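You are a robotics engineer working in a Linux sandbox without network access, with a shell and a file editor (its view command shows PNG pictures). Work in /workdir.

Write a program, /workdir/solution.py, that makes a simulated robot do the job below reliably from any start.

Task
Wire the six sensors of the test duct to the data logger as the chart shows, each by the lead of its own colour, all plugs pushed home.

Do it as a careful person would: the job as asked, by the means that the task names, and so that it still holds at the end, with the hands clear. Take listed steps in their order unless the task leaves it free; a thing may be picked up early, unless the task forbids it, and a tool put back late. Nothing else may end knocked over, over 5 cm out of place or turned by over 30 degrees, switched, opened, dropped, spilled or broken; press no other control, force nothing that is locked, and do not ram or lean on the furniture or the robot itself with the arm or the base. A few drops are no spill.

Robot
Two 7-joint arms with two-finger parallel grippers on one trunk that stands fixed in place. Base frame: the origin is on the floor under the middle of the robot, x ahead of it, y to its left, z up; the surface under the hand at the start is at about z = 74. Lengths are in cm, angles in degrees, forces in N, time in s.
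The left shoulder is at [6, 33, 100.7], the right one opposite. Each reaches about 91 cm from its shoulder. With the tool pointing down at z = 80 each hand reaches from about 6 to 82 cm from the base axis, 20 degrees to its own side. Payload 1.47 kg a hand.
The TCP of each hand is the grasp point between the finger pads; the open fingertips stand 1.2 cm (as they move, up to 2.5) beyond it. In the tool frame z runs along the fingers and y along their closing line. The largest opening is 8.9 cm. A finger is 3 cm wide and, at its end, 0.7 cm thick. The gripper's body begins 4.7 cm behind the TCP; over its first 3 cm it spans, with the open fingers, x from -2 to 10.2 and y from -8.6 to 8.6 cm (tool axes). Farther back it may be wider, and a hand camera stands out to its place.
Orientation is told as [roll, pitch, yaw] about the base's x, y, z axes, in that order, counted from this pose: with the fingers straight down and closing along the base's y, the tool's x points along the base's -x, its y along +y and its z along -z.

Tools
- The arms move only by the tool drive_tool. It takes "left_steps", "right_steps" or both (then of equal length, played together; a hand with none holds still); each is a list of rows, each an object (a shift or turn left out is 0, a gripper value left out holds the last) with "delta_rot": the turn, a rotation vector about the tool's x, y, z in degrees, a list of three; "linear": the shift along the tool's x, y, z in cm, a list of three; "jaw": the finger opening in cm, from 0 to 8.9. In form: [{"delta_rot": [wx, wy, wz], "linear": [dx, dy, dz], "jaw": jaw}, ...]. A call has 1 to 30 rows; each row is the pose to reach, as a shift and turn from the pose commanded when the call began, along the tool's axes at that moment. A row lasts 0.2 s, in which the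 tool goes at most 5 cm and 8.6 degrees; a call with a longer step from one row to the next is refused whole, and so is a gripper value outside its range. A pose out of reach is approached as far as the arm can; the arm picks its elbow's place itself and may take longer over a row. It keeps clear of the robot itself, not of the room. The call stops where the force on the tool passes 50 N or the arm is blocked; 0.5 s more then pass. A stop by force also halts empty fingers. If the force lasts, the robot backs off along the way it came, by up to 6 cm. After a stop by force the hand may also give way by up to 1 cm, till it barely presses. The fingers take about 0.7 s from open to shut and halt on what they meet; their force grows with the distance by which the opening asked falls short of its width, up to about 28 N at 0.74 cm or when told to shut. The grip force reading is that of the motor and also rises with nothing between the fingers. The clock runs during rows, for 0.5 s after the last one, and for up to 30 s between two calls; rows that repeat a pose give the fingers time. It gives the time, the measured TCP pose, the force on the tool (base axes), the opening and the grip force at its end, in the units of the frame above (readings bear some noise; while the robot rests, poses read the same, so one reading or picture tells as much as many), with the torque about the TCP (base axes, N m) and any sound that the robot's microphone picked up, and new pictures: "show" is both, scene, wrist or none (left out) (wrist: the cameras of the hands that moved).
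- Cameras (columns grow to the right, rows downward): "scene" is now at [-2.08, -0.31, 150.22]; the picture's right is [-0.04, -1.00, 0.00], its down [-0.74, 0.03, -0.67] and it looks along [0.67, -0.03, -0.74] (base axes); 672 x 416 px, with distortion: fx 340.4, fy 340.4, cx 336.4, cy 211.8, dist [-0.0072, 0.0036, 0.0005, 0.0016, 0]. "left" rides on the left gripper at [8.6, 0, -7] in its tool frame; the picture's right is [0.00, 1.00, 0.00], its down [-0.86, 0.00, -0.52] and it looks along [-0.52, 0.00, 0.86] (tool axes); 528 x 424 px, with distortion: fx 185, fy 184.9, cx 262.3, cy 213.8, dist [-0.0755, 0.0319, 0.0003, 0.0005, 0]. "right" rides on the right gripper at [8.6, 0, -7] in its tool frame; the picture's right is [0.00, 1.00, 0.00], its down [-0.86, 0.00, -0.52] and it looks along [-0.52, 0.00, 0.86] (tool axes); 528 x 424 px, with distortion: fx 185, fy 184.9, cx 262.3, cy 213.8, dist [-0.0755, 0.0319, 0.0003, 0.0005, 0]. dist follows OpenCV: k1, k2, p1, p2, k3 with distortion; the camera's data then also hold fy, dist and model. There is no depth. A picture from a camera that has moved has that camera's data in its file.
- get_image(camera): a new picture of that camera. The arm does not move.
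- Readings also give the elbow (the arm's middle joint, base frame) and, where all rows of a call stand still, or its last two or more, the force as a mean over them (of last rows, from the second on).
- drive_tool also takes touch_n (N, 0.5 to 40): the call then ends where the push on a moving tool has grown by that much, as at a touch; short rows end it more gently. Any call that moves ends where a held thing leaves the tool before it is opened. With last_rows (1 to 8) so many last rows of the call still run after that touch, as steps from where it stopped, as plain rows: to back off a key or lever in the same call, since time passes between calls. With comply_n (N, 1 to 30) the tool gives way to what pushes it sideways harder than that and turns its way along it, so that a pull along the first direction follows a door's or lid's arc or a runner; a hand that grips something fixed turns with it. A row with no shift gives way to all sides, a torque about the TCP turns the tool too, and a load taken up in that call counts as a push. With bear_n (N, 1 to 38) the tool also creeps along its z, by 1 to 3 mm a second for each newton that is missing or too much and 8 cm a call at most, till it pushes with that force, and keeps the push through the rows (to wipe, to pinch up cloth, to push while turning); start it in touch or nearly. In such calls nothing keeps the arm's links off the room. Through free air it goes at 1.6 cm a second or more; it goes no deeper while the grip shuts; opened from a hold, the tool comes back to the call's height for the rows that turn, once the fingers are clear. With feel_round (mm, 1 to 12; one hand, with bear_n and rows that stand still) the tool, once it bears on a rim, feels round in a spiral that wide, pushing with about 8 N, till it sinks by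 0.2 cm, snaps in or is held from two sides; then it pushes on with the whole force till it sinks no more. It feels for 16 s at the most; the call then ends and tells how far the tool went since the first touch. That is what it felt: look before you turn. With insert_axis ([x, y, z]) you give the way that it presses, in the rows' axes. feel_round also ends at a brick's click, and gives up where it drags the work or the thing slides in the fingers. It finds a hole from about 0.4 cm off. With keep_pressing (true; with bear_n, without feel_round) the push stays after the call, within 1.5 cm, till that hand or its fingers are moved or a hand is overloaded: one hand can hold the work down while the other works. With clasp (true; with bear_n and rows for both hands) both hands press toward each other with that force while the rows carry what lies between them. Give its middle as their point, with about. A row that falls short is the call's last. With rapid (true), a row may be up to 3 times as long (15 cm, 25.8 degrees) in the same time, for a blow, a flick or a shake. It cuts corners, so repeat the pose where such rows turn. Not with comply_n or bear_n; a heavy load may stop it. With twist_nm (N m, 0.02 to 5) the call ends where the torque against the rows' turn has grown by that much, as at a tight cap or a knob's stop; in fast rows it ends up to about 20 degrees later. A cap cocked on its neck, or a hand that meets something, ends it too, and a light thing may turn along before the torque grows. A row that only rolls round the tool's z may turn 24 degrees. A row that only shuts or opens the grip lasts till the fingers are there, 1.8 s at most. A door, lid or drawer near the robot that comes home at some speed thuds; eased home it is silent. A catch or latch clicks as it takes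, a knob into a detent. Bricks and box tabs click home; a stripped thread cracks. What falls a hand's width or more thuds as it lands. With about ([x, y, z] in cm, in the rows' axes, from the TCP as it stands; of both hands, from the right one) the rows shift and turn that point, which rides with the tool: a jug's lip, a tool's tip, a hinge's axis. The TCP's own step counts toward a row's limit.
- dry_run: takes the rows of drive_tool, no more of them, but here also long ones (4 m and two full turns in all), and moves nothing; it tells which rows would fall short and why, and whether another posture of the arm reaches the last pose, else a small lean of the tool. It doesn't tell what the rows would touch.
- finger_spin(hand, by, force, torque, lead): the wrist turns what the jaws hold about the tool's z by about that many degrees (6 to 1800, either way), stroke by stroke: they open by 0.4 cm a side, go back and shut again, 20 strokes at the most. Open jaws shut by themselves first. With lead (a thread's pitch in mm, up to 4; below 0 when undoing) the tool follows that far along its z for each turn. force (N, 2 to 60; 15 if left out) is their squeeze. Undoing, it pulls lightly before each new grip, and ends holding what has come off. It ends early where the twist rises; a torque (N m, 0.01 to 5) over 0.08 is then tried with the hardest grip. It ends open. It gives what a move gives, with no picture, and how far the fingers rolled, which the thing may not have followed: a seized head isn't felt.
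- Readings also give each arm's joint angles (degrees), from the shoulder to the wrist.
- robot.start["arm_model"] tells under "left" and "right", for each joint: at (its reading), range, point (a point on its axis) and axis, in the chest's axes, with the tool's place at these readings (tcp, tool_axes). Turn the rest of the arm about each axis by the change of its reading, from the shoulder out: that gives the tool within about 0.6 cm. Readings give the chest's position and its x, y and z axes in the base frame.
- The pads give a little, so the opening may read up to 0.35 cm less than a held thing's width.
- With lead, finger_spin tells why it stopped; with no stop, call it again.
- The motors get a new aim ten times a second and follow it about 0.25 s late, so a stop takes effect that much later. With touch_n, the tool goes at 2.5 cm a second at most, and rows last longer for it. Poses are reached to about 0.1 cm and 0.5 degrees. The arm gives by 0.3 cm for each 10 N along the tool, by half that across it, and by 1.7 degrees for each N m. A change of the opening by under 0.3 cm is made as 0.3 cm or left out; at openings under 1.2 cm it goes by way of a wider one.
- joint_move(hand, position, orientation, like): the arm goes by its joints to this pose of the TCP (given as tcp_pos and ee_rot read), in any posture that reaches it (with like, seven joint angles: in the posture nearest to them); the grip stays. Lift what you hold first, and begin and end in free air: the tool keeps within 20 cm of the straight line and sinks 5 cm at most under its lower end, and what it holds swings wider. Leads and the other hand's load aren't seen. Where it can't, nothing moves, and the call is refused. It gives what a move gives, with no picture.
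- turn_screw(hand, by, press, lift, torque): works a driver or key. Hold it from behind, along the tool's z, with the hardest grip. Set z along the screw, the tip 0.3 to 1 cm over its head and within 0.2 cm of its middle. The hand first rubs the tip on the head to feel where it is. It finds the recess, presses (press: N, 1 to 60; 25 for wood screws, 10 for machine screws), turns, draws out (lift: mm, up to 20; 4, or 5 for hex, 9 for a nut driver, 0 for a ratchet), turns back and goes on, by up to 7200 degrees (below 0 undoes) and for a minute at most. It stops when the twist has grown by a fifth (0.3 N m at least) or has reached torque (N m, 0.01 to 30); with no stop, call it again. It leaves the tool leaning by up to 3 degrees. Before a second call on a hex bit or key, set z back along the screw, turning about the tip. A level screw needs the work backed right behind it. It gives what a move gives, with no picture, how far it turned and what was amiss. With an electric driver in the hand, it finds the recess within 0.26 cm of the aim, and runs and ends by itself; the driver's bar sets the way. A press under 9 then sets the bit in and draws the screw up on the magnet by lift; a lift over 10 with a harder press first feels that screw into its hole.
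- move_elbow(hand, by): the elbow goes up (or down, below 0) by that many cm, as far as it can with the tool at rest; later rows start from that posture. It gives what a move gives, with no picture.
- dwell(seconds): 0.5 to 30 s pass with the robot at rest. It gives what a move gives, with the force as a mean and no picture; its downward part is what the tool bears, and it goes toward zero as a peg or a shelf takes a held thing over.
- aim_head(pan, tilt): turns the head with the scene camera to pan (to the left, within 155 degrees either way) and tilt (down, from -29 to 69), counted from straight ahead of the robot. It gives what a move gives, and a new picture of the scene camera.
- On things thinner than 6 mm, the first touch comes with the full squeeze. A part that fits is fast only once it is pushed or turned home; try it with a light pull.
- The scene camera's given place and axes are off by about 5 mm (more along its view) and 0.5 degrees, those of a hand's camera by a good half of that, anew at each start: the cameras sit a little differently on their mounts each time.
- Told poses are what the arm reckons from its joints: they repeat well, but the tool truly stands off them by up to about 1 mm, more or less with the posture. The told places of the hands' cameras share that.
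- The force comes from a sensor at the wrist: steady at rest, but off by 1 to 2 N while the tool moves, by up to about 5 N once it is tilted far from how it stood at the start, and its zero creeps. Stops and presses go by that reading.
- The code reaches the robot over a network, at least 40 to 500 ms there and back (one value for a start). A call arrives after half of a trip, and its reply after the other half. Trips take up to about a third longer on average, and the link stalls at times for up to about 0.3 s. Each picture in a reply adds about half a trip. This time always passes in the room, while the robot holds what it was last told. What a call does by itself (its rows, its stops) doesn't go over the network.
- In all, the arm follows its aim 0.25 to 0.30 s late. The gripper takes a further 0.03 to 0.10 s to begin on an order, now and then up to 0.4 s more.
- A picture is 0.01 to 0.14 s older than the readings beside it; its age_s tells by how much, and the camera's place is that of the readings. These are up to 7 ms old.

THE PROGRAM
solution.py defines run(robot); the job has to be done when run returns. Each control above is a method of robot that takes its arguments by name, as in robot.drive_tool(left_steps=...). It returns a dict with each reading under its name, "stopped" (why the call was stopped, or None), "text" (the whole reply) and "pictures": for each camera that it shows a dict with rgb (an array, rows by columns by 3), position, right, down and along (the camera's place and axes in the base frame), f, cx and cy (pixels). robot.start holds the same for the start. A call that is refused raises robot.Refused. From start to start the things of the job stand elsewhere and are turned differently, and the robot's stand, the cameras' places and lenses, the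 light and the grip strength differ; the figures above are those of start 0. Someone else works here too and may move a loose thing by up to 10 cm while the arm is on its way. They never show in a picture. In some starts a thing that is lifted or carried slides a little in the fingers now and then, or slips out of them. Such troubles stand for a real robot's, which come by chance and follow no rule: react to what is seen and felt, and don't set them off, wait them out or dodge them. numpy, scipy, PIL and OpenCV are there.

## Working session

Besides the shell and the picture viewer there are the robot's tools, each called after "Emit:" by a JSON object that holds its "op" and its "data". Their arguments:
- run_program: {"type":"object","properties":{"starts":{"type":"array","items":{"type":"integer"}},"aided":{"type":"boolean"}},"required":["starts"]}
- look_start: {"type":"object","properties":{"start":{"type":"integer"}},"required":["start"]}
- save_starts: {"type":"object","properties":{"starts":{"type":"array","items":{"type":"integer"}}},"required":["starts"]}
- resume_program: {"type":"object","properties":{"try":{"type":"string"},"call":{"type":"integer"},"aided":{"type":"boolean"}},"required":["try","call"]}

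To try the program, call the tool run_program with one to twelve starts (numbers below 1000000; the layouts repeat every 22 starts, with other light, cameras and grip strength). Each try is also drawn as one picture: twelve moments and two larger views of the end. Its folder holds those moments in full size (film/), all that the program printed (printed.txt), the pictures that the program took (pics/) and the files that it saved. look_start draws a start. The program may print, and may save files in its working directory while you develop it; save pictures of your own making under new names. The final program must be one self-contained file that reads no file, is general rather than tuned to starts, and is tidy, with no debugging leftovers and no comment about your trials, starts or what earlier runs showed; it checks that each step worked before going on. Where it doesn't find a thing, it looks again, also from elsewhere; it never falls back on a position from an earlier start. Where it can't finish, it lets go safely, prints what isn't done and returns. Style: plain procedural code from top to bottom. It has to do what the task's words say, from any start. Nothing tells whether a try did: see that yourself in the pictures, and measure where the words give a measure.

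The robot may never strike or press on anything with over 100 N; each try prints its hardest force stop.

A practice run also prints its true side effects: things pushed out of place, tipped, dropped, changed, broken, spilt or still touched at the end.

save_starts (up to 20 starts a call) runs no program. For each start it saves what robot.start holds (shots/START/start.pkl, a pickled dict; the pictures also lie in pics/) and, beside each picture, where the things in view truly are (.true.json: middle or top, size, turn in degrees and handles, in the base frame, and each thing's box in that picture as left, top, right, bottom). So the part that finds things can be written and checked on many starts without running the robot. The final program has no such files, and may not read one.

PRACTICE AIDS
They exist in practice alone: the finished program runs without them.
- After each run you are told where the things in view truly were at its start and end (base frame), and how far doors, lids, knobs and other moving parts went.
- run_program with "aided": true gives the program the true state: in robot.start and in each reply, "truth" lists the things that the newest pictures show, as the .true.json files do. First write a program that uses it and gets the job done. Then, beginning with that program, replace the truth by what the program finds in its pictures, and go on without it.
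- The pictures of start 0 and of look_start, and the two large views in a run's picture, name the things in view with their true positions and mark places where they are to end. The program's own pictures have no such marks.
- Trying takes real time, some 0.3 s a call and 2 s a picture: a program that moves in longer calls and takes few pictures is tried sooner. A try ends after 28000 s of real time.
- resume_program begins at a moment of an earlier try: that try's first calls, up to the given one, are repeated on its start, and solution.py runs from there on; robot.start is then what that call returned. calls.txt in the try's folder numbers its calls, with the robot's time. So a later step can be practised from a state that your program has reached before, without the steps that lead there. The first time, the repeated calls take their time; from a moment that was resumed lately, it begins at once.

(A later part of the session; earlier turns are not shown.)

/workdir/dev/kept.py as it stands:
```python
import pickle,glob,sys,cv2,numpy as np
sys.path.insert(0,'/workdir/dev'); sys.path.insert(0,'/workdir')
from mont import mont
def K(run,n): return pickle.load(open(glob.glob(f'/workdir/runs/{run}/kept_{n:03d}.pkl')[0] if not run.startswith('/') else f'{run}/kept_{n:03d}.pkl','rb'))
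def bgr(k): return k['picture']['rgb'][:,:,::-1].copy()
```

View /workdir/runs/012_start14/film.png

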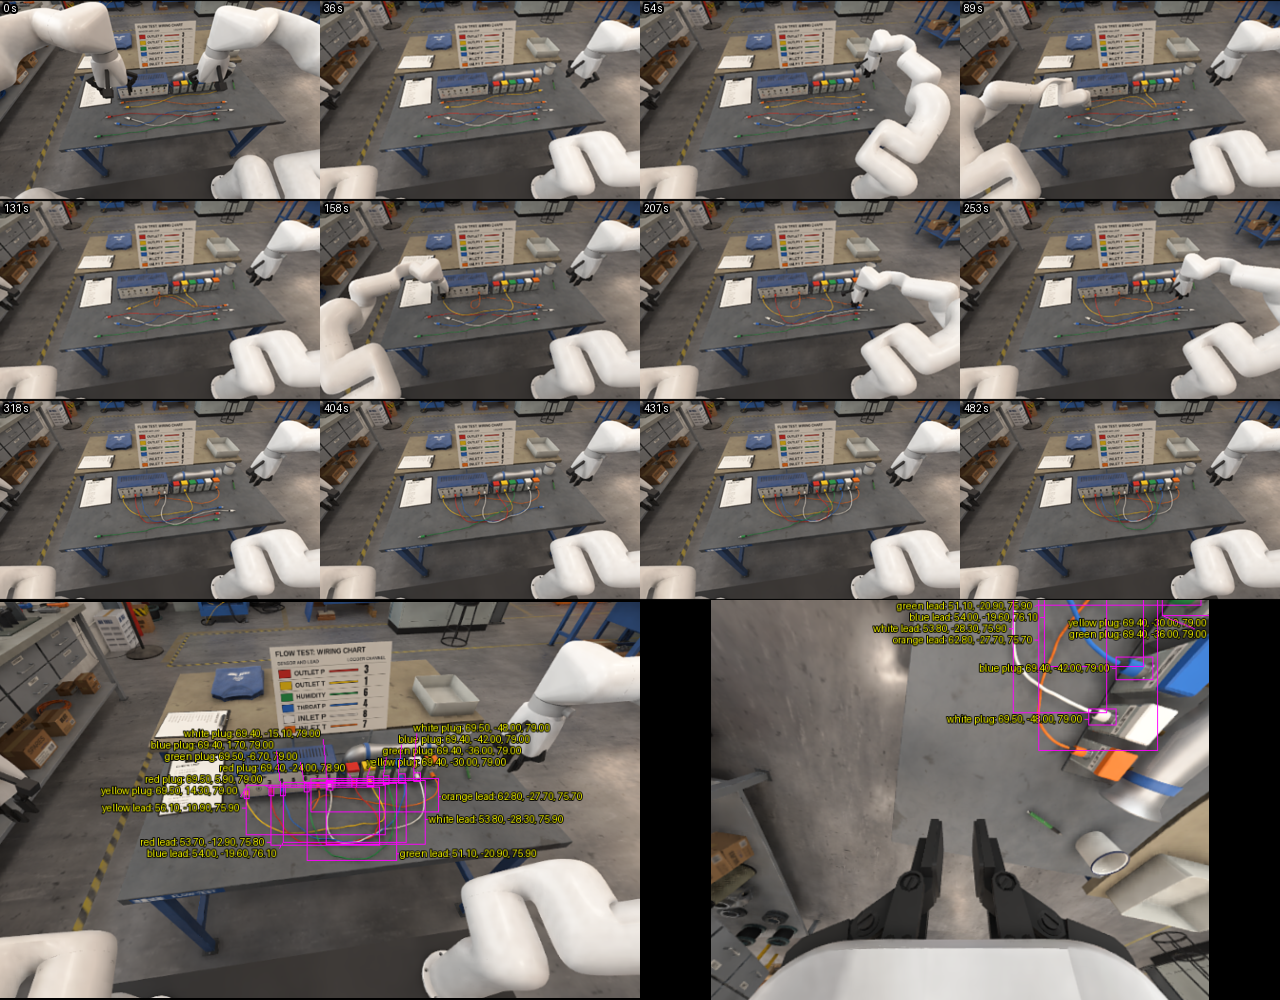

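Emit:
{"op": "run_program", "data": {"starts": [1,4,6,7,8,9,11,12,13,15,16,17], "aided": true}}

```text
start 1: the program ran to its end; ended at 616 s after 361 calls; force stops 0; side effects: none; picture: runs/013_start1/film.png
truly, at the start (base frame, cm): red lead middle [52.6, 4.0, 74.3]; red plug middle [54.8, 39.7, 74.7], turned 177.0 degrees; red plug middle [50.5, -31.7, 74.7], turned -4.0 degrees; yellow lead middle [59.9, -4.9, 74.4]; yellow plug middle [60.8, 31.6, 74.7], turned -2.0 degrees; yellow plug middle [54.0, -40.3, 74.7], turned 154.0 degrees; green lead middle [35.8, -9.8, 74.3]; green plug middle [35.1, 27.6, 74.7], turned -179.0 degrees; green plug middle [36.5, -47.1, 74.7], turned 1.0 degrees; blue lead middle [49.4, -9.9, 74.3]; blue plug middle [49.1, 25.9, 74.7], turned 0.0 degrees; blue plug middle [49.7, -45.7, 74.7], turned -120.0 degrees; white lead middle [40.1, 6.1, 74.3]; white plug middle [41.9, 42.6, 74.7], turned -3.0 degrees; white plug middle [38.3, -30.5, 74.7], turned 177.0 degrees; orange lead middle [58.9, -13.9, 74.3]
truly, at the end (base frame, cm): red lead middle [47.1, 6.6, 75.9]; red plug middle [64.4, 20.9, 79.0], turned -87.0 degrees; red plug middle [64.3, -9.0, 79.0], turned -90.0 degrees; yellow lead middle [49.6, 5.0, 75.8]; yellow plug middle [64.5, 29.3, 79.0], turned -86.0 degrees; yellow plug middle [64.3, -15.0, 79.0], turned -92.0 degrees; green lead middle [36.9, -22.0, 64.7]; green plug middle [29.0, -22.4, 32.9], turned 36.0 degrees; green plug middle [64.4, -21.0, 79.0], turned -93.0 degrees; blue lead middle [49.2, -6.0, 76.0]; blue plug middle [64.5, 16.7, 79.0], turned -93.0 degrees; blue plug middle [64.5, -27.0, 79.0], turned -118.0 degrees; white lead middle [47.0, -15.1, 75.9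]; white plug middle [64.3, -0.1, 79.0], turned -89.0 degrees; white plug middle [64.4, -33.0, 79.0], turned -89.0 degrees; orange lead middle [49.0, -16.7, 75.8]
DONE 11 tries 20 gaps [0.1, 0.05, -0.0, 0.05, None, -0.0, -0.1, -0.05, 0.15, -0.0, 0.1, 0.05]

start 4: the program ran to its end; ended at 663 s after 384 calls; force stops 0; side effects: none; picture: runs/013_start4/film.png
truly, at the start (base frame, cm): red lead middle [50.4, 0.1, 74.3]; red plug middle [50.0, 35.9, 74.7], turned -175.0 degrees; red plug middle [50.4, -35.7, 74.7], turned 0.0 degrees; yellow lead middle [57.1, 9.0, 74.4]; yellow plug middle [52.8, 45.3, 74.7], turned -173.0 degrees; yellow plug middle [67.6, -25.0, 74.7], turned 38.0 degrees; green lead middle [47.1, -8.7, 74.5]; green plug middle [41.1, 27.6, 74.7], turned 7.0 degrees; green plug middle [50.5, -45.3, 74.7], turned -173.0 degrees; blue lead middle [53.5, -4.9, 74.3]; blue plug middle [48.9, 30.4, 74.7], turned 14.0 degrees; blue plug middle [54.2, -40.6, 74.7], turned -179.0 degrees; white lead middle [46.4, 5.0, 74.3]; white plug middle [46.2, 41.1, 74.7], turned 0.0 degrees; white plug middle [45.4, -30.9, 74.7], turned -174.0 degrees; orange lead middle [62.0, -0.4, 74.3]
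truly, at the end (base frame, cm): red lead middle [54.7, 4.9, 76.0]; red plug middle [69.4, 25.9, 79.0], turned 92.0 degrees; red plug middle [69.5, -4.0, 79.0], turned 87.0 degrees; yellow lead middle [54.0, 11.2, 75.8]; yellow plug middle [69.4, 34.3, 79.0], turned -85.0 degrees; yellow plug middle [69.5, -10.0, 79.0], turned 94.0 degrees; green lead middle [51.4, 1.3, 75.9]; green plug middle [69.4, 13.3, 79.0], turned -90.0 degrees; green plug middle [69.3, -16.0, 79.0], turned -93.0 degrees; blue lead middle [54.2, -0.7, 75.8]; blue plug middle [69.4, 21.7, 79.0], turned -86.0 degrees; blue plug middle [69.5, -22.0, 79.0], turned -92.0 degrees; white lead middle [53.4, -6.6, 76.1]; white plug middle [69.5, 4.9, 79.0], turned -88.0 degrees; white plug middle [69.5, -28.0, 79.0], turned -91.0 degrees; orange lead middle [54.4, -11.3, 75.6]
DONE 12 tries 13 gaps [0.1, -0.15, 0.1, -0.0, -0.0, 0.05, 0.1, -0.0, -0.05, -0.05, -0.05, 0.05]

start 6: the program ran to its end; ended at 566 s after 336 calls; force stops 0; side effects: none; picture: runs/013_start6/film.png
truly, at the start (base frame, cm): red lead middle [43.9, 8.8, 74.3]; red plug middle [49.6, 44.0, 74.7], turned 173.0 degrees; red plug middle [38.3, -26.4, 74.7], turned -9.0 degrees; yellow lead middle [58.7, 0.1, 74.3]; yellow plug middle [57.7, 36.6, 74.7], turned -178.0 degrees; yellow plug middle [59.7, -36.5, 74.7], turned 1.0 degrees; green lead middle [32.7, -9.6, 74.3]; green plug middle [31.7, 27.8, 74.7], turned -178.0 degrees; green plug middle [33.8, -46.9, 74.7], turned 1.0 degrees; blue lead middle [46.8, -9.1, 74.5]; blue plug middle [41.1, 25.7, 74.7], turned -172.0 degrees; blue plug middle [50.3, -44.3, 74.7], turned 6.0 degrees; white lead middle [46.2, 6.7, 74.4]; white plug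 middle [44.8, 42.9, 74.7], turned 172.0 degrees; white plug middle [45.5, -29.5, 74.7], turned -14.0 degrees; orange lead middle [46.7, -2.5, 74.4]
truly, at the end (base frame, cm): red lead middle [43.2, 8.0, 75.8]; red plug middle [59.4, 25.9, 79.0], turned 87.0 degrees; red plug middle [59.5, -4.0, 79.0], turned 90.0 degrees; yellow lead middle [48.1, 7.1, 75.5]; yellow plug middle [59.5, 34.3, 79.0], turned -88.0 degrees; yellow plug middle [59.4, -10.0, 79.0], turned -90.0 degrees; green lead middle [41.2, -2.6, 76.0]; green plug middle [59.5, 13.3, 79.0], turned -93.0 degrees; green plug middle [59.5, -16.0, 79.0], turned 106.0 degrees; blue lead middle [45.2, -0.7, 76.1]; blue plug middle [59.4, 21.7, 79.0], turned 89.0 degrees; blue plug middle [59.4, -21.9, 79.0], turned 90.0 degrees; white lead middle [42.8, -8.4, 75.8]; white plug middle [59.4, 4.9, 79.0], turned -88.0 degrees; white plug middle [59.5, -28.0, 79.0], turned -92.0 degrees; orange lead middle [44.2, -9.5, 75.8]
DONE 12 tries 13 gaps [0.05, -0.1, -0.0, -0.05, -0.05, -0.1, -0.0, -0.0, 0.05, -0.1, -0.05, -0.15]

start 7: the program ran to its end; ended at 497 s after 330 calls; force stops 0; side effects: none; picture: runs/013_start7/film.png
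truly, at the start (base frame, cm): red lead middle [57.7, -27.3, 74.4]; red plug middle [58.1, 8.3, 74.7], turned -3.0 degrees; red plug middle [58.5, -63.0, 74.7], turned -178.0 degrees; yellow lead middle [57.7, -2.1, 74.4]; yellow plug middle [50.6, 33.7, 74.7], turned 9.0 degrees; yellow plug middle [64.7, -37.9, 74.7], turned -169.0 degrees; green lead middle [49.7, -25.2, 74.3]; green plug middle [51.9, 12.1, 74.7], turned 177.0 degrees; green plug middle [47.6, -62.5, 74.7], turned -3.0 degrees; blue lead middle [64.3, -12.6, 74.3]; blue plug middle [61.8, 23.1, 74.7], turned 3.0 degrees; blue plug middle [66.8, -48.3, 74.7], turned 2.0 degrees; white lead middle [46.2, -8.5, 74.3]; white plug middle [48.2, 28.0, 74.7], turned -3.0 degrees; white plug middle [44.1, -45.0, 74.7], turned 177.0 degrees; orange lead middle [55.4, -13.3, 74.4]
truly, at the end (base frame, cm): red lead middle [58.6, -13.9, 76.4]; red plug middle [69.4, 10.8, 79.0], turned -85.0 degrees; red plug middle [69.5, -19.0, 79.0], turned -89.0 degrees; yellow lead middle [55.6, -0.5, 75.7]; yellow plug middle [69.5, 19.3, 79.0], turned -90.0 degrees; yellow plug middle [69.4, -25.0, 78.9], turned -96.0 degrees; green lead middle [51.3, -17.4, 75.8]; green plug middle [69.4, -1.7, 79.0], turned -89.0 degrees; green plug middle [69.5, -31.0, 79.0], turned -90.0 degrees; blue lead middle [56.7, -13.4, 75.7]; blue plug middle [69.4, 6.7, 78.9], turned -84.0 degrees; blue plug middle [69.3, -37.0, 78.9], turned -96.0 degrees; white lead middle [52.0, -25.2, 75.8]; white plug middle [69.5, -10.1, 79.0], turned -89.0 degrees; white plug middle [69.5, -43.0, 79.0], turned -91.0 degrees; orange lead middle [56.7, -21.6, 75.8]
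DONE 12 tries 12 gaps [-0.0, -0.1, -0.05, 0.15, -0.0, -0.1, 0.1, 0.1, 0.05, -0.05, -0.0, -0.1]

start 8: the program ran to its end; ended at 468 s after 265 calls; force stops 0; side effects: none; picture: runs/013_start8/film.png
truly, at the start (base frame, cm): red lead middle [51.0, -18.7, 74.4]; red plug middle [50.7, 17.0, 74.7], turned -1.0 degrees; red plug middle [50.8, -54.3, 74.7], turned -177.0 degrees; yellow lead middle [56.3, 0.0, 74.5]; yellow plug middle [52.6, 35.1, 74.7], turned -3.0 degrees; yellow plug middle [56.3, -35.2, 74.7], turned 177.0 degrees; green lead middle [36.9, 2.5, 74.3]; green plug middle [38.2, 39.8, 74.7], turned 178.0 degrees; green plug middle [35.7, -34.9, 74.7], turned -2.0 degrees; blue lead middle [59.0, -0.6, 74.3]; blue plug middle [56.4, 35.1, 74.7], turned 4.0 degrees; blue plug middle [61.6, -36.3, 74.7], turned -174.0 degrees; white lead middle [40.8, -6.3, 74.3]; white plug middle [41.3, 30.2, 74.7], turned -1.0 degrees; white plug middle [40.3, -42.9, 74.7], turned 179.0 degrees; orange lead middle [53.6, -10.1, 74.4]
truly, at the end (base frame, cm): red lead middle [50.3, -6.1, 76.2]; red plug middle [64.4, 15.8, 79.0], turned -88.0 degrees; red plug middle [64.5, -14.0, 79.0], turned -90.0 degrees; yellow lead middle [48.9, 2.1, 75.8]; yellow plug middle [64.5, 24.3, 79.0], turned -90.0 degrees; yellow plug middle [64.4, -20.0, 79.0], turned -94.0 degrees; green lead middle [46.3, -9.6, 75.9]; green plug middle [64.5, 3.3, 79.0], turned 89.0 degrees; green plug middle [64.4, -26.0, 79.0], turned -93.0 degrees; blue lead middle [51.1, -8.6, 75.7]; blue plug middle [64.4, 11.7, 79.0], turned 35.0 degrees; blue plug middle [64.4, -32.0, 79.0], turned -91.0 degrees; white lead middle [47.2, -20.2, 75.9]; white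 plug middle [64.4, -5.1, 79.0], turned -62.0 degrees; white plug middle [64.5, -38.0, 79.0], turned -89.0 degrees; orange lead middle [50.2, -18.3, 75.7]
DONE 12 tries 12 gaps [-0.0, -0.05, -0.1, 0.1, -0.1, 0.1, 0.05, 0.1, -0.05, -0.05, -0.1, -0.0]

start 9: the program ran to its end; ended at 548 s after 321 calls; force stops 0; side effects: none; picture: runs/013_start9/film.png
truly, at the start (base frame, cm): red lead middle [57.3, -24.3, 74.3]; red plug middle [58.6, 11.4, 74.7], turned 178.0 degrees; red plug middle [56.0, -60.1, 74.7], turned -2.0 degrees; yellow lead middle [61.6, -20.9, 74.3]; yellow plug middle [62.7, 15.6, 74.7], turned 178.0 degrees; yellow plug middle [60.5, -57.5, 74.7], turned -2.0 degrees; green lead middle [36.2, -21.4, 74.3]; green plug middle [37.2, 15.9, 74.7], turned 179.0 degrees; green plug middle [35.3, -58.8, 74.7], turned -2.0 degrees; blue lead middle [54.5, -4.8, 74.5]; blue plug middle [49.9, 30.3, 74.7], turned 5.0 degrees; blue plug middle [58.3, -40.0, 74.7], turned -170.0 degrees; white lead middle [41.7, -10.4, 74.3]; white plug middle [41.8, 26.2, 74.7], turned 0.0 degrees; white plug middle [41.7, -47.0, 74.7], turned 180.0 degrees; orange lead middle [55.0, -2.0, 74.3]
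truly, at the end (base frame, cm): red lead middle [50.6, -9.9, 75.9]; red plug middle [64.5, 10.9, 79.0], turned 89.0 degrees; red plug middle [64.5, -19.0, 79.0], turned 91.0 degrees; yellow lead middle [54.6, -1.8, 75.9]; yellow plug middle [64.4, 19.3, 79.0], turned -85.0 degrees; yellow plug middle [64.5, -25.0, 79.0], turned -91.0 degrees; green lead middle [46.1, -16.1, 75.9]; green plug middle [64.4, -1.7, 79.0], turned 80.0 degrees; green plug middle [64.5, -31.0, 79.0], turned -91.0 degrees; blue lead middle [50.0, -14.3, 75.8]; blue plug middle [64.5, 6.7, 79.0], turned -88.0 degrees; blue plug middle [64.4, -37.0, 79.0], turned -93.0 degrees; white lead middle [47.0, -26.1, 75.8]; white plug middle [64.5, -10.1, 79.0], turned -87.0 degrees; white plug middle [64.5, -43.0, 79.0], turned -92.0 degrees; orange lead middle [50.1, -23.3, 75.5]
DONE 12 tries 12 gaps [-0.1, -0.05, -0.0, -0.05, 0.05, -0.1, -0.1, -0.0, 0.05, -0.05, -0.0, -0.05]

start 11: the program ran to its end; ended at 741 s after 425 calls; force stops 0; side effects: none; picture: runs/013_start11/film.png
truly, at the start (base frame, cm): red lead middle [50.9, -29.2, 74.3]; red plug middle [51.8, 6.6, 74.7], turned 177.0 degrees; red plug middle [51.2, -65.0, 74.7], turned 0.0 degrees; yellow lead middle [60.2, -18.6, 74.4]; yellow plug middle [56.9, 17.6, 74.7], turned 3.0 degrees; yellow plug middle [60.6, -54.8, 74.7], turned 174.0 degrees; green lead middle [34.9, -24.5, 74.3]; green plug middle [34.4, 12.9, 74.7], turned -179.0 degrees; green plug middle [35.5, -61.8, 74.7], turned 1.0 degrees; blue lead middle [52.1, -14.6, 74.4]; blue plug middle [49.3, 19.8, 74.7], turned 169.0 degrees; blue plug middle [54.7, -49.5, 74.7], turned 5.0 degrees; white lead middle [42.0, -9.1, 74.3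]; white plug middle [41.6, 27.5, 74.7], turned 1.0 degrees; white plug middle [42.4, -45.6, 74.7], turned -179.0 degrees; orange lead middle [60.3, -19.1, 74.3]
truly, at the end (base frame, cm): red lead middle [49.1, -14.5, 75.8]; red plug middle [64.3, 5.8, 79.0], turned 92.0 degrees; red plug middle [64.4, -24.0, 79.0], turned -171.0 degrees; yellow lead middle [55.5, -10.1, 75.8]; yellow plug middle [64.5, 14.3, 79.0], turned -89.0 degrees; yellow plug middle [64.3, -30.1, 79.0], turned 92.0 degrees; green lead middle [46.0, -21.4, 75.9]; green plug middle [64.4, -6.7, 78.9], turned -80.0 degrees; green plug middle [64.4, -36.0, 79.0], turned 96.0 degrees; blue lead middle [49.4, -19.9, 75.8]; blue plug middle [64.5, 1.7, 79.0], turned 90.0 degrees; blue plug middle [64.4, -42.0, 79.0], turned 91.0 degrees; white lead middle [46.9, -31.0, 75.8]; white plug middle [64.4, -15.1, 79.0], turned -90.0 degrees; white plug middle [64.5, -48.0, 79.0], turned -91.0 degrees; orange lead middle [56.9, -25.8, 75.7]
DONE 12 tries 13 gaps [0.05, -0.0, -0.05, 0.05, 0.05, 0.05, -0.05, -0.1, -0.0, -0.05, -0.1, -0.1]

start 12: the program ran to its end; ended at 737 s after 406 calls; force stops 0; side effects: none; picture: runs/013_start12/film.png
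truly, at the start (base frame, cm): red lead middle [52.0, 2.7, 74.3]; red plug middle [49.0, 37.9, 74.7], turned -178.0 degrees; red plug middle [55.3, -32.5, 74.7], turned 2.0 degrees; yellow lead middle [57.7, -12.7, 74.3]; yellow plug middle [55.8, 23.8, 74.7], turned -177.0 degrees; yellow plug middle [59.6, -49.3, 74.7], turned 3.0 degrees; green lead middle [44.3, -17.5, 74.5]; green plug middle [42.2, 17.6, 74.7], turned -154.0 degrees; green plug middle [40.6, -53.1, 74.7], turned 9.0 degrees; blue lead middle [52.0, -3.3, 74.5]; blue plug middle [47.8, 31.8, 74.7], turned -178.0 degrees; blue plug middle [54.4, -38.6, 74.7], turned 4.0 degrees; white lead middle [38.2, -2.4, 74.4]; white plug middle [39.7, 33.8, 74.7], turned -14.0 degrees; white plug middle [43.1, -38.4, 74.7], turned -158.0 degrees; orange lead middle [48.0, -11.6, 74.3]
truly, at the end (base frame, cm): red lead middle [44.8, -0.2, 75.6]; red plug middle [59.5, 15.9, 79.0], turned -93.0 degrees; red plug middle [59.4, -14.1, 79.0], turned -93.0 degrees; yellow lead middle [46.7, -2.7, 75.7]; yellow plug middle [59.4, 24.2, 78.9], turned -81.0 degrees; yellow plug middle [59.4, -20.0, 79.0], turned -89.0 degrees; green lead middle [41.1, -12.2, 75.9]; green plug middle [59.4, 3.3, 79.0], turned 89.0 degrees; green plug middle [59.3, -26.0, 79.0], turned 93.0 degrees; blue lead middle [44.9, -8.9, 75.9]; blue plug middle [59.5, 11.7, 79.0], turned 51.0 degrees; blue plug middle [59.4, -32.0, 79.0], turned 90.0 degrees; white lead middle [42.2, -19.4, 75.8]; white plug middle [59.5, -5.1, 79.0], turned -89.0 degrees; white plug middle [59.4, -38.0, 79.0], turned -92.0 degrees; orange lead middle [44.8, -19.0, 75.7]
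DONE 12 tries 13 gaps [-0.05, -0.0, 0.1, -0.05, -0.0, 0.1, -0.0, -0.0, -0.05, -0.0, -0.05, -0.05]

start 13: the program ran to its end; ended at 520 s after 317 calls; force stops 0; side effects: none; picture: runs/013_start13/film.png
truly, at the start (base frame, cm): red lead middle [59.6, -20.7, 74.4]; red plug middle [65.9, 14.3, 74.7], turned 161.0 degrees; red plug middle [56.4, -56.3, 74.7], turned -1.0 degrees; yellow lead middle [61.1, -0.5, 74.3]; yellow plug middle [59.4, 35.7, 74.7], turned -177.0 degrees; yellow plug middle [63.4, -36.8, 74.7], turned -2.0 degrees; green lead middle [44.7, 2.1, 74.3]; green plug middle [45.5, 39.4, 74.7], turned 179.0 degrees; green plug middle [44.0, -35.3, 74.7], turned -1.0 degrees; blue lead middle [56.6, -11.3, 74.3]; blue plug middle [52.8, 24.2, 74.7], turned -172.0 degrees; blue plug middle [62.5, -46.5, 74.7], turned 9.0 degrees; white lead middle [52.0, -18.4, 74.3]; white plug middle [51.1, 18.1, 74.7], turned 3.0 degrees; white plug middle [52.0, -55.0, 74.7], turned -180.0 degrees; orange lead middle [64.7, -9.7, 74.3]
truly, at the end (base frame, cm): red lead middle [54.9, -6.0, 76.1]; red plug middle [69.5, 15.8, 79.0], turned -86.0 degrees; red plug middle [69.4, -14.0, 79.0], turned -90.0 degrees; yellow lead middle [54.3, 1.1, 75.7]; yellow plug middle [69.5, 24.3, 79.0], turned -88.0 degrees; yellow plug middle [69.3, -20.0, 79.0], turned 94.0 degrees; green lead middle [51.3, -9.6, 75.9]; green plug middle [69.5, 3.3, 79.0], turned -88.0 degrees; green plug middle [69.5, -26.0, 79.0], turned -90.0 degrees; blue lead middle [54.6, -11.1, 75.8]; blue plug middle [69.4, 11.7, 79.0], turned -88.0 degrees; blue plug middle [69.5, -32.0, 79.0], turned 116.0 degrees; white lead middle [52.8, -18.4, 75.9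]; white plug middle [69.4, -5.1, 79.0], turned -91.0 degrees; white plug middle [69.5, -38.0, 79.0], turned -91.0 degrees; orange lead middle [55.9, -19.2, 75.9]
DONE 12 tries 12 gaps [-0.2, -0.0, -0.2, 0.15, -0.1, -0.1, -0.2, -0.0, -0.05, 0.05, -0.0, -0.0]

start 15: the program ran to its end; ended at 623 s after 326 calls; force stops 0; side effects: none; picture: runs/013_start15/film.png
truly, at the start (base frame, cm): red lead middle [53.1, -4.5, 74.3]; red plug middle [54.8, 31.2, 74.7], turned 177.0 degrees; red plug middle [51.3, -40.2, 74.7], turned -2.0 degrees; yellow lead middle [49.3, -1.8, 74.3]; yellow plug middle [50.7, 34.2, 74.7], turned -172.0 degrees; yellow plug middle [47.3, -37.1, 74.7], turned -167.0 degrees; green lead middle [42.3, -6.8, 74.3]; green plug middle [41.3, 30.6, 74.7], turned -178.0 degrees; green plug middle [43.3, -44.1, 74.7], turned 1.0 degrees; blue lead middle [53.7, -13.5, 74.3]; blue plug middle [56.3, 22.2, 74.7], turned -9.0 degrees; blue plug middle [52.2, -49.2, 74.7], turned 178.0 degrees; white lead middle [47.8, -22.2, 74.4]; white plug middle [45.3, 13.9, 74.7], turned 176.0 degrees; white plug middle [51.8, -58.4, 74.7], turned 5.0 degrees; orange lead middle [64.2, -16.2, 74.3]
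truly, at the end (base frame, cm): red lead middle [53.9, -7.2, 76.1]; red plug middle [69.4, 10.9, 79.0], turned -87.0 degrees; red plug middle [69.4, -19.0, 79.0], turned -87.0 degrees; yellow lead middle [53.7, -3.4, 76.0]; yellow plug middle [69.5, 19.3, 79.0], turned -90.0 degrees; yellow plug middle [69.5, -25.0, 79.0], turned -90.0 degrees; green lead middle [52.1, -12.3, 75.9]; green plug middle [69.4, -1.7, 79.0], turned -90.0 degrees; green plug middle [69.5, -31.0, 79.0], turned -91.0 degrees; blue lead middle [54.3, -15.2, 75.8]; blue plug middle [69.4, 6.7, 79.0], turned -52.0 degrees; blue plug middle [69.4, -37.0, 79.0], turned -91.0 degrees; white lead middle [53.2, -23.6, 75.9]; white plug middle [69.4, -10.1, 79.0], turned 83.0 degrees; white plug middle [69.3, -43.0, 79.0], turned 93.0 degrees; orange lead middle [53.6, -26.7, 75.8]
DONE 12 tries 12 gaps [-0.1, 0.05, -0.1, -0.05, -0.0, -0.0, -0.0, -0.0, 0.05, 0.15, -0.05, -0.05]

start 16: the program ran to its end; ended at 1004 s after 471 calls; force stops 0; side effects: none; picture: runs/013_start16/film.png
truly, at the start (base frame, cm): red lead middle [56.4, -17.6, 74.6]; red plug middle [61.1, 17.4, 74.7], turned 3.0 degrees; red plug middle [52.7, -52.6, 74.7], turned 179.0 degrees; yellow lead middle [58.2, -3.2, 74.3]; yellow plug middle [56.6, 32.3, 74.7], turned 170.0 degrees; yellow plug middle [60.4, -39.0, 74.7], turned 2.0 degrees; green lead middle [40.6, -16.4, 74.3]; green plug middle [38.1, 20.9, 74.7], turned 4.0 degrees; green plug middle [43.0, -53.7, 74.7], turned -176.0 degrees; blue lead middle [53.7, -11.8, 74.4]; blue plug middle [49.4, 23.5, 74.7], turned 2.0 degrees; blue plug middle [60.1, -47.0, 74.7], turned -175.0 degrees; white lead middle [45.4, -1.7,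 74.4]; white plug middle [49.5, 34.6, 74.7], turned -7.0 degrees; white plug middle [39.2, -37.7, 74.7], turned 169.0 degrees; orange lead middle [55.4, -10.8, 74.5]
truly, at the end (base frame, cm): red lead middle [56.1, -9.4, 76.0]; red plug middle [64.3, 15.8, 79.0], turned -81.0 degrees; red plug middle [64.4, -14.1, 79.0], turned -91.0 degrees; yellow lead middle [55.8, 0.1, 75.7]; yellow plug middle [64.4, 24.3, 79.0], turned -87.0 degrees; yellow plug middle [64.5, -20.0, 79.0], turned 94.0 degrees; green lead middle [48.1, -15.5, 75.8]; green plug middle [64.5, 3.3, 79.0], turned -88.0 degrees; green plug middle [64.4, -25.9, 79.0], turned 87.0 degrees; blue lead middle [53.3, -8.4, 75.6]; blue plug middle [64.4, 11.7, 79.0], turned -88.0 degrees; blue plug middle [64.5, -32.0, 79.0], turned -97.0 degrees; white lead middle [47.6, -18.9, 75.8]; white plug middle [64.5, -5.1, 78.9], turned -86.0 degrees; white plug middle [64.5, -38.0, 79.0], turned -91.0 degrees; orange lead middle [57.1, -14.8, 75.9]
DONE 11 tries 20 gaps [0.1, None, -0.0, -0.0, -0.0, -0.1, -0.0, 0.1, 0.05, 0.15, -0.05, 0.1]

start 17: the program ran to its end; ended at 531 s after 311 calls; force stops 0; side effects: none; picture: runs/013_start17/film.png
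truly, at the start (base frame, cm): red lead middle [48.6, -26.8, 74.3]; red plug middle [55.8, 7.8, 74.7], turned 175.0 degrees; red plug middle [43.1, -62.0, 74.7], turned -11.0 degrees; yellow lead middle [51.8, -2.2, 74.4]; yellow plug middle [53.3, 33.0, 74.7], turned 4.0 degrees; yellow plug middle [49.7, -36.1, 74.7], turned 146.0 degrees; green lead middle [31.4, -11.9, 74.3]; green plug middle [31.1, 25.4, 74.7], turned -179.0 degrees; green plug middle [31.7, -49.3, 74.7], turned 0.0 degrees; blue lead middle [39.9, -3.3, 74.4]; blue plug middle [32.3, 31.3, 74.7], turned 9.0 degrees; blue plug middle [42.3, -38.3, 74.7], turned 173.0 degrees; white lead middle [40.2, -18.5, 74.3]; white plug middle [38.4, 17.4, 74.7], turned -158.0 degrees; white plug middle [38.6, -54.8, 74.7], turned 0.0 degrees; orange lead middle [53.8, -2.7, 74.5]
truly, at the end (base frame, cm): red lead middle [44.9, -9.9, 75.8]; red plug middle [59.4, 10.9, 79.0], turned 88.0 degrees; red plug middle [59.5, -19.0, 79.0], turned 91.0 degrees; yellow lead middle [44.5, -4.0, 75.6]; yellow plug middle [59.4, 19.3, 78.9], turned -83.0 degrees; yellow plug middle [59.4, -25.0, 79.0], turned -92.0 degrees; green lead middle [41.1, -15.6, 75.9]; green plug middle [59.5, -1.7, 79.0], turned -90.0 degrees; green plug middle [59.5, -31.0, 79.0], turned 108.0 degrees; blue lead middle [44.0, -15.6, 76.0]; blue plug middle [59.4, 6.7, 79.0], turned -89.0 degrees; blue plug middle [59.3, -37.0, 79.0], turned -93.0 degrees; white lead middle [42.1, -26.2, 75.8]; white plug middle [59.5, -10.1, 79.0], turned 89.0 degrees; white plug middle [59.5, -43.0, 79.0], turned 91.0 degrees; orange lead middle [44.8, -23.2, 75.8]
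DONE 12 tries 12 gaps [-0.05, -0.1, 0.1, -0.0, -0.05, -0.1, -0.0, 0.1, 0.05, -0.05, -0.0, -0.1]
```

```bash
cd /workdir; for s in 1 16; do echo "== $s"; python3 dev/log.py 013_start$s 700; done
```

```text
== 1

NEXT 34 yellow 0 [60.5 31. 86.5] 1.27 12 #11 L[([60.7, 30.9, 88.5], 1.93)] rake [60.7 26.4 93.5] -3.3 1.5 [-2.7 -0.1 -0. ] #12 L[([58.4, 30.8, 93.0], 1.92)] #13 L[([58.4, 30.9, 93.5], 1.95)] G(0. -5.) b 0.0 t 0.05 width 1.41 #14 face 0.31 True pr(0. 0.)0.42/-7.9 P-8.9T seated left 0 [ 1.2 -0.03 0.0] #15
78 orange 6; 108 yellow 9; 141 orange 13; 172 red 2; 
NEXT 202 red 8 [ 48.9 -31. -87. ] 1.29 7 #32 L[([49.6, -30.8, -88.5], 1.58)] #33 L[([49.6, -30.9, -88.5], 1.61)] G(0. -5.) b 0.431 tow 0.16 [ 48.2 -16.3 76.5 -83.5 0. 0. ] [7.9972586 0.20941559 0. ] pinched 0.41 0.0 nudge [0.41 0.4] 1.6 0.87 #34 L[([49.3, -30.9, -86.5], 1.55)] #35 L[([49.4, -31.1, -85.0], 1.63)] G(0. -5.) b 0.445 nudge [0.45 0.5] 1.6 0.75 #36 L[([49.5, -30.8, -86.5], 1.56)] #37 L[([49.5, -31.0, -86.5], 1.67)] G(0. -5.) b 0.426 t 0.3 C width 1.41 #38 face 0.12 True pr(0.03 0. )0.42/-6.7 P-8.9T seated right 8 [0.94 0.05 0. ] #39
280 blue 11; 
NEXT 314 blue 3 [46.8 23.8 70. ] 1.42 5 #44 L[([47.2, 23.6, 70.5], 1.67)] #45 L[([47.2, 23.8, 70.0], 1.68)] G(0. -5.) b 0.146 tow 0.1 [42.3 9.9 76.5 80.5 0. 0. ] [ 6.49448048 -7.60405966 0. ] pinched 0.08 0.4 #46 L[([47.2, 17.6, 98.0], 1.83)] #47 L[([47.2, 17.9, 98.0], 1.92)] G(0. -5.) b 0.167 nudge [0.01 0.4] 0 0.61 #48 L[([45.0, 17.7, 106.5], 1.86)] #49 L[([45.0, 17.9, 106.5], 1.9)] G(0. -5.) b 0.0 t 0.08 width 1.41 #50 face 0.35 True pr(-0.03 0. )0.3/-9.5 P-17.6F P-14.4T seated left 3 [ 1.22 -0.04 0.0] #51
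379 white 7; 410 white 12; 438 green 10; 
NEXT 467 green 5 [ 70. -58.3 162. ] 0.8 1 #64

NEXT 467 green 5 [ 63.1 -22.2 -168.5] 0.8 1 #65 L[] #66 L[] #67

NEXT 477 green 5 [ 70.1 -58.3 162. ] 0.8 1 #68

NEXT 477 green 5 [ 70. -58.3 162. ] 0.81 1 #69 L[] #70 L[([70.6, -58.0, 147.5], 1.08)] posture #71

NEXT 493 green 5 [ 70.1 -58.3 162. ] 0.76 1 #72

NEXT 493 green 5 [ 70.1 -58.3 162. ] 0.78 1 #73

NEXT 493 green 5 [ 70.1 -58.3 163.5] 0.79 1 #74

NEXT 493 green 5 [ 70.1 -58.3 163.5] 0.79 1 #75

NEXT 493 green 5 [ 70.1 -58.3 162. ] 0.76 1 #76 #77 #78 #79 #80 #81 #82 #83 #84 #85 #86 #87 #88 #89 #90 #91 #92 #93 #94 #95 #96 #97 #98 #99 #100 #101 #102 #103 #104 #105 #106 #107 #108 Not done: the green lead is not plugged home at logger channel 6.

== 16

NEXT 39 red 2 [61.1 16.4 88. ] 1.24 12 #11 L[([61.1, 16.5, 93.0], 1.91)] rake [61.4 12.1 93. ] -2.6 2.0 [-3.2 -0.1 -0. ] #12 L[([59.4, 16.6, 92.0], 1.92)] #13 L[([59.4, 16.7, 91.5], 1.91)] G(-10. -5.) b 0.0 t 0.03 width 1.44 #14 face 0.19 True pr(0. 0.)0.33/-7.7 P-11.4T seated left 2 [ 0.93 -0. 0.0] #15

NEXT 94 yellow 9 [ 60.4 -38.3 -81.5] 1.09 11 #16 L[([60.4, -38.2, -88.0], 1.66)] #17 L[([60.4, -38.2, -86.5], 1.79)] grasp None b 0.325 tow 0.02 [ 59.4 -29.6 76.9 -88. 14. 0. ] [-0.87711511 2.86891427 0. ] pinched -0.05 0.03 nudge [3.01 0.4] 0 0.67 #18 L[([60.4, -38.2, -88.5], 1.62)] #19 L[([60.4, -38.3, -88.5], 1.83)] grasp None b 0.307 nudge [3.03 0.4] 0 0.68 #20 L[([60.4, -38.2, -90.0], 1.65)] #21 L[([60.4, -38.3, -88.5], 1.84)] grasp None b 0.306 tow 0.02 [ 59.6 -29.6 76.9 -90. 14. 0. ] [-10. 0. 0.] pinched -0.02 0.0 nudge [3.03 0.4] 0 0.69 #22 L[([60.4, -38.2, -91.5], 1.64)] rake [ 60.5 -33.7 -86.5] -3.6 1.0 [-2.2 -0.1 -0. ] #23 L[([59.1, -38.4, -93.5], 1.68)] #24 L[([59.1, -38.5, -93.5
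230 blue 11; 
NEXT 269 orange 6 [55.6 24.9 75.5] 1.25 9 #31 L[([55.7, 25.0, 80.0], 1.96)] #32 L[([55.7, 25.1, 80.5], 1.93)] G(0. -5.) b 0.12 tow 0.07 [55. 20.4 76.5 85. 0. 0. ] [ 2.71892336 -1.26785479 0. ] pinched 0.06 0.39 #33 L[([58.3, 24.3, 93.5], 1.87)] #34 L[([58.3, 24.4, 93.5], 1.87)] G(0. -5.) b 0.124 nudge [0.35 3.0] -1.6 0.64 #35 L[([56.4, 24.4, 100.0], 1.91)] #36 L[([56.4, 24.6, 99.5], 1.7)] G(0. -5.) b 0.133 t 0.06 C width 1.41 #37 face 0.35 True pr(-0. 0.)0.24/-9.8 P-15.6F P-20.F P-26.4F P-29.1T seated left 6 [0.97 0. 0.1] #38
364 yellow 0; 
NEXT 402 orange 13 [ 53.9 -43.1 -80. ] 1.2 7 #43 L[([54.0, -42.8, -78.5], 1.69)] #44 L[([54.0, -42.9, -78.5], 1.74)] G(0. -5.) b 0.224 tow 0.05 [ 52.7 -36.4 76.5 -78.5 0. 0. ] [2.24686716 1.98786014 0. ] pinched 0.03 0.39 #45 L[([55.9, -40.9, -68.5], 1.69)] #46 L[([55.9, -41.0, -68.5], 1.75)] G(0. -5.) b 0.261 nudge [0.03 0.6 ] -2.8 0.66 #47 L[([57.3, -40.4, -60.5], 1.62)] #48 L[([57.4, -40.5, -60.5], 1.74)] G(0. -5.) b 0.013 t 0.02 width 1.41 #49 face 0.12 True pr(-0.03 0. )0.29/-11. P-19.1F P-16.9T seated right 13 [ 0.96 -0.06 0.0] #50
474 red 8; 510 white 7; 550 blue 3; 588 green 10; 623 green 5; 665 white 12; 
NEXT 721 red 8 [ 64.2 16.4 173.5] 0.91 1 #79 L[] #80 L[] #81

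NEXT 734 red 8 [ 64. -15.6 -128. ] 0.8 1 #82 L[] #83 L[([63.5, -15.5, 6.5], 1.52)] tow 0.14 [ 56.1 -27.1 76.5 -283.5 0. 0. ] [-4.82314116 -3.56893672 0. ] pinched 1.87 0 rake [ 59.3 -16.5 36.5] -5.0 4.0 [-4.6 2.3 -0. ] #84 L[] #85 L[([63.6, -13.9, 176.5], 1.12)] #86

NEXT 781 red 8 [ 64.1 -15.6 -126. ] 0.79 1 #87 L[] #88 L[([63.5, -15.5, 6.5], 1.53)] tow 0.12 [ 56.8 -26.3 76.9 -288.5 -14. 0. ] [-4.45057139 0.66514235 0. ] pinched 0.91 0 rake [ 59.3 -16.6 41.5] -4.9 3.5 [-4.3 1.9 -0. ] #89 L[] #90 L[([63.8, -13.9, 176.5], 1.14)] #91

NEXT 830 red 8 [ 55.6 5. 139. ] 0.79 1 #92 L[] #93 L[] posture #94

NEXT 848 red 8 [ 55.1 -23.8 -60.5] 0.85 1 #95 L[] #96 L[] #97

NEXT 858 red 8 [ 64.1 -15.5 -129. ] 0.72 1 #98 L[] #99 L[([63.4, -15.4, 6.5], 1.54)] tow 0.17 [ 56.8 -26.2 76.9 -288.5 -14. 0. ] [-4.12677033 1.79437081 0. ] pinched 0.97 0 rake [ 59.2 -16.5 41.5] -5.0 3.5 [-4.3 1.9 -0. ] #100 L[] #101 L[] #102 stopped in row 13 (right hand): the held thing left the tool; the commanded pose is now th

NEXT 896 red 8 [ 54.7 -18.7 64. ] 0.76 1 #103

NEXT 896 red 8 [ 54.2 -15.1 -95. ] 0.76 1 #104 L[] #105 L[] #106 #107 #108 #109 #110 #111 #112 #113 #114 #115 #116 #117 #118 #119 #120 #121 #122 #123 #124 #125 #126 #127 Not done: the red lead is not plugged home at its sensor.
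```

View /workdir/runs/013_start1/film.png

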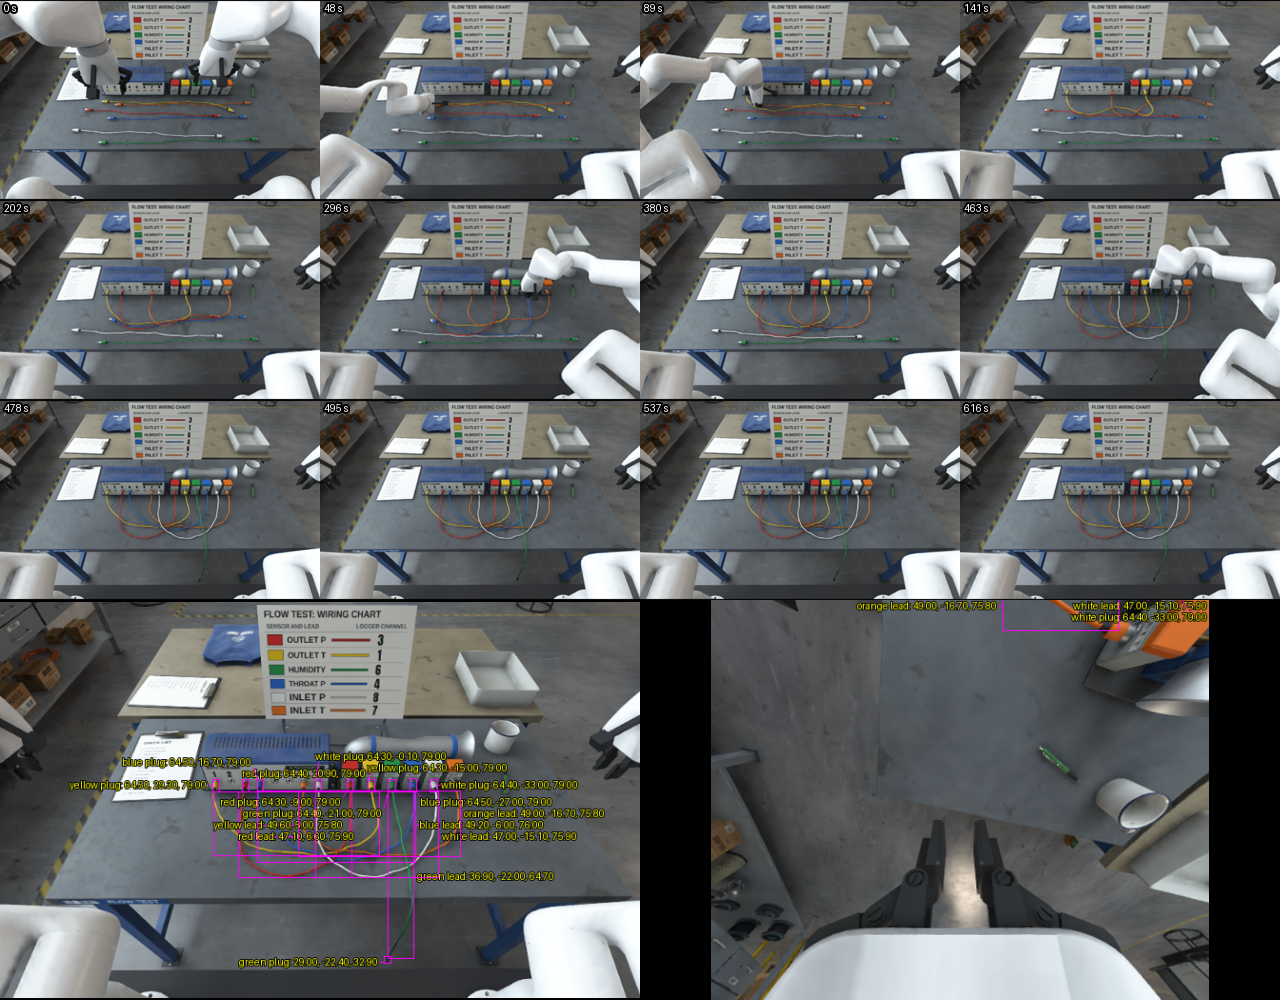

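```bash
cd /workdir; cat dev/lib.py; sed -n '/NEXT 438/,/NEXT 467/p' runs/013_start1/log.txt | cut -c1-200
```

```text
import sys,glob,pickle
sys.path.insert(0,'/workdir/dev')
from kept import *
src=''.join(open(p).read() for p in sorted(glob.glob('/workdir/src/[1-8]*.py')))
def keep(*a): pass
def trace(*a): pass
exec(compile(src,'src','exec'))
def show(ims,cols=2,scale=1.0,out='/tmp/v.png'):
    mont([np.clip(i,0,255).astype(np.uint8)[:,:,::-1].copy() if i.ndim==3 else cv2.cvtColor(np.clip(i,0,255).astype(np.uint8),cv2.COLOR_GRAY2BGR) for i in ims],out,cols,scale)
NEXT 438 green 10 [ 35.3 -46.5 -87. ] 1.47 2
    441.1 r 35.28 -46.48 91.02 -87 0 -5 err 0.08 -0.04 -0.14 0.4 F [-0.3, -0.3, 0.1] w 2.08 j [-133, 57, 121, 149, -53, 77, -72] 
  [pic 60 right]
  locate green [([36.08, -46.28, -88.5], 1.68)]
    442.8 r 36.06 -45.49 82.12 -88 0 -5 err -0.01 -0.04 -0.01 0.2 F [-0.2, 0.0, 0.4] w 2.08 j [-126, 49, 103, 153, -64, 62, -66] 
  [pic 61 right]
  locate green [([36.04, -46.38, -90.0], 1.71)]
  grasp [ 36.04 -46.07  76.65 -90.     0.    -5.  ] beside 0.0
    443.8 r 36.04 -45.90 78.54 -90 0 -5 err -0.03 0.01 0.02 0.3 F [-0.3, 0.2, 0.4] w 2.08 j [-121, 46, 94, 154, -70, 56, -61] 
    446.2 r 36.04 -46.10 76.35 -90 0 -5 err 0.01 0.06 0.29 0.2 F [-0.1, 0.0, 0.7] w 2.08 j [-117, 46, 88, 153, -73, 53, -60] stopped in row 8 (right hand): the force on the tool changed by as much as 
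  touched -0.01 crowded False
    447.1 r 36.04 -46.06 76.74 -90 0 -5 err 0.02 0.03 0.01 0.2 F [-0.3, 0.1, 0.5] w 2.08 j [-118, 46, 88, 153, -73, 53, -60] 
    448.4 r 36.04 -46.06 76.74 -90 0 -5 err 0.03 0.04 0.01 0.2 F [-0.3, 0.3, 0.4] w 1.41 j [-118, 46, 88, 153, -73, 53, -60] 
  width 1.41 [-0.3  0.3  0.4]
    453.1 r 61.05 -21.01 81.08 0 0 -5 err 0.01 -0.04 -0.04 0.3 F [-0.4, 0.2, 0.0] w 1.41 j [-46, 60, 74, 106, -68, 66, -128] 
  [pic 62 right]
    455.9 r 63.95 -21.01 81.08 0 0 -5 err -1.42 -0.01 -0.07 0.4 F [0.1, 0.1, -0.4] w 1.41 j [-44, 61, 74, 102, -67, 66, -130] stopped in row 10 (right hand): the force on the tool changed by as much a
  face 0.19 [ 0.1  0.1 -0.4] True
    457.6 r 63.28 -21.01 81.08 0 0 -5 err -0.47 0.02 -0.02 0.9 F [-11.5, -2.3, 2.2] w 1.41 j [-42, 61, 73, 100, -66, 68, -130] 
  probe [0.03 0.  ] 0.25 [-11.5  -2.3   2.2]
    459.1 r 63.78 -21.01 81.08 0 0 -5 err -0.80 0.00 0.01 1.3 F [-19.8, -4.1, 4.8] w 1.41 j [-42, 61, 73, 99, -66, 68, -131] 
  push [ -2.44 -20.87   7.07] [-19.8  -4.1   4.8] False
    460.4 r 64.03 -21.01 81.08 0 0 -5 err -0.72 0.01 0.01 1.2 F [-17.2, -3.8, 4.6] w 1.41 j [-42, 61, 72, 99, -66, 68, -131]  heard: snap
  push [ -2.11 -20.86   7.07] [-17.2  -3.8   4.6] True
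  seated right 10 [0.92 0.03 0.03]
    461.5 r 63.31 -21.00 81.09 0 0 -5 err -0.02 -0.02 -0.04 0.3 F [0.3, 0.9, -2.7] w 1.41 j [-42, 61, 73, 100, -66, 67, -130] 
    462.8 r 63.31 -21.00 81.09 0 0 -5 err -0.02 0.00 0.05 0.3 F [-0.1, -0.1, 0.2] w 2.08 j [-42, 61, 73, 100, -66, 67, -131] 
    464.1 r 62.44 -21.00 91.00 0 0 -5 err -0.00 0.03 0.11 0.2 F [-0.1, -0.2, 0.1] w 2.08 j [-46, 54, 82, 98, -58, 76, -134] 
    466.8 r 48.00 -60.00 102.00 -75 0 0 err -0.09 0.09 0.07 0.4 F [-0.3, 0.1, 0.0] w 2.08 j [-105, 43, 98, 101, -42, 87, -107] 
  [pic 63 scene]
NEXT 467 green 5 [ 70.  -58.3 162. ] 0.8 1
```

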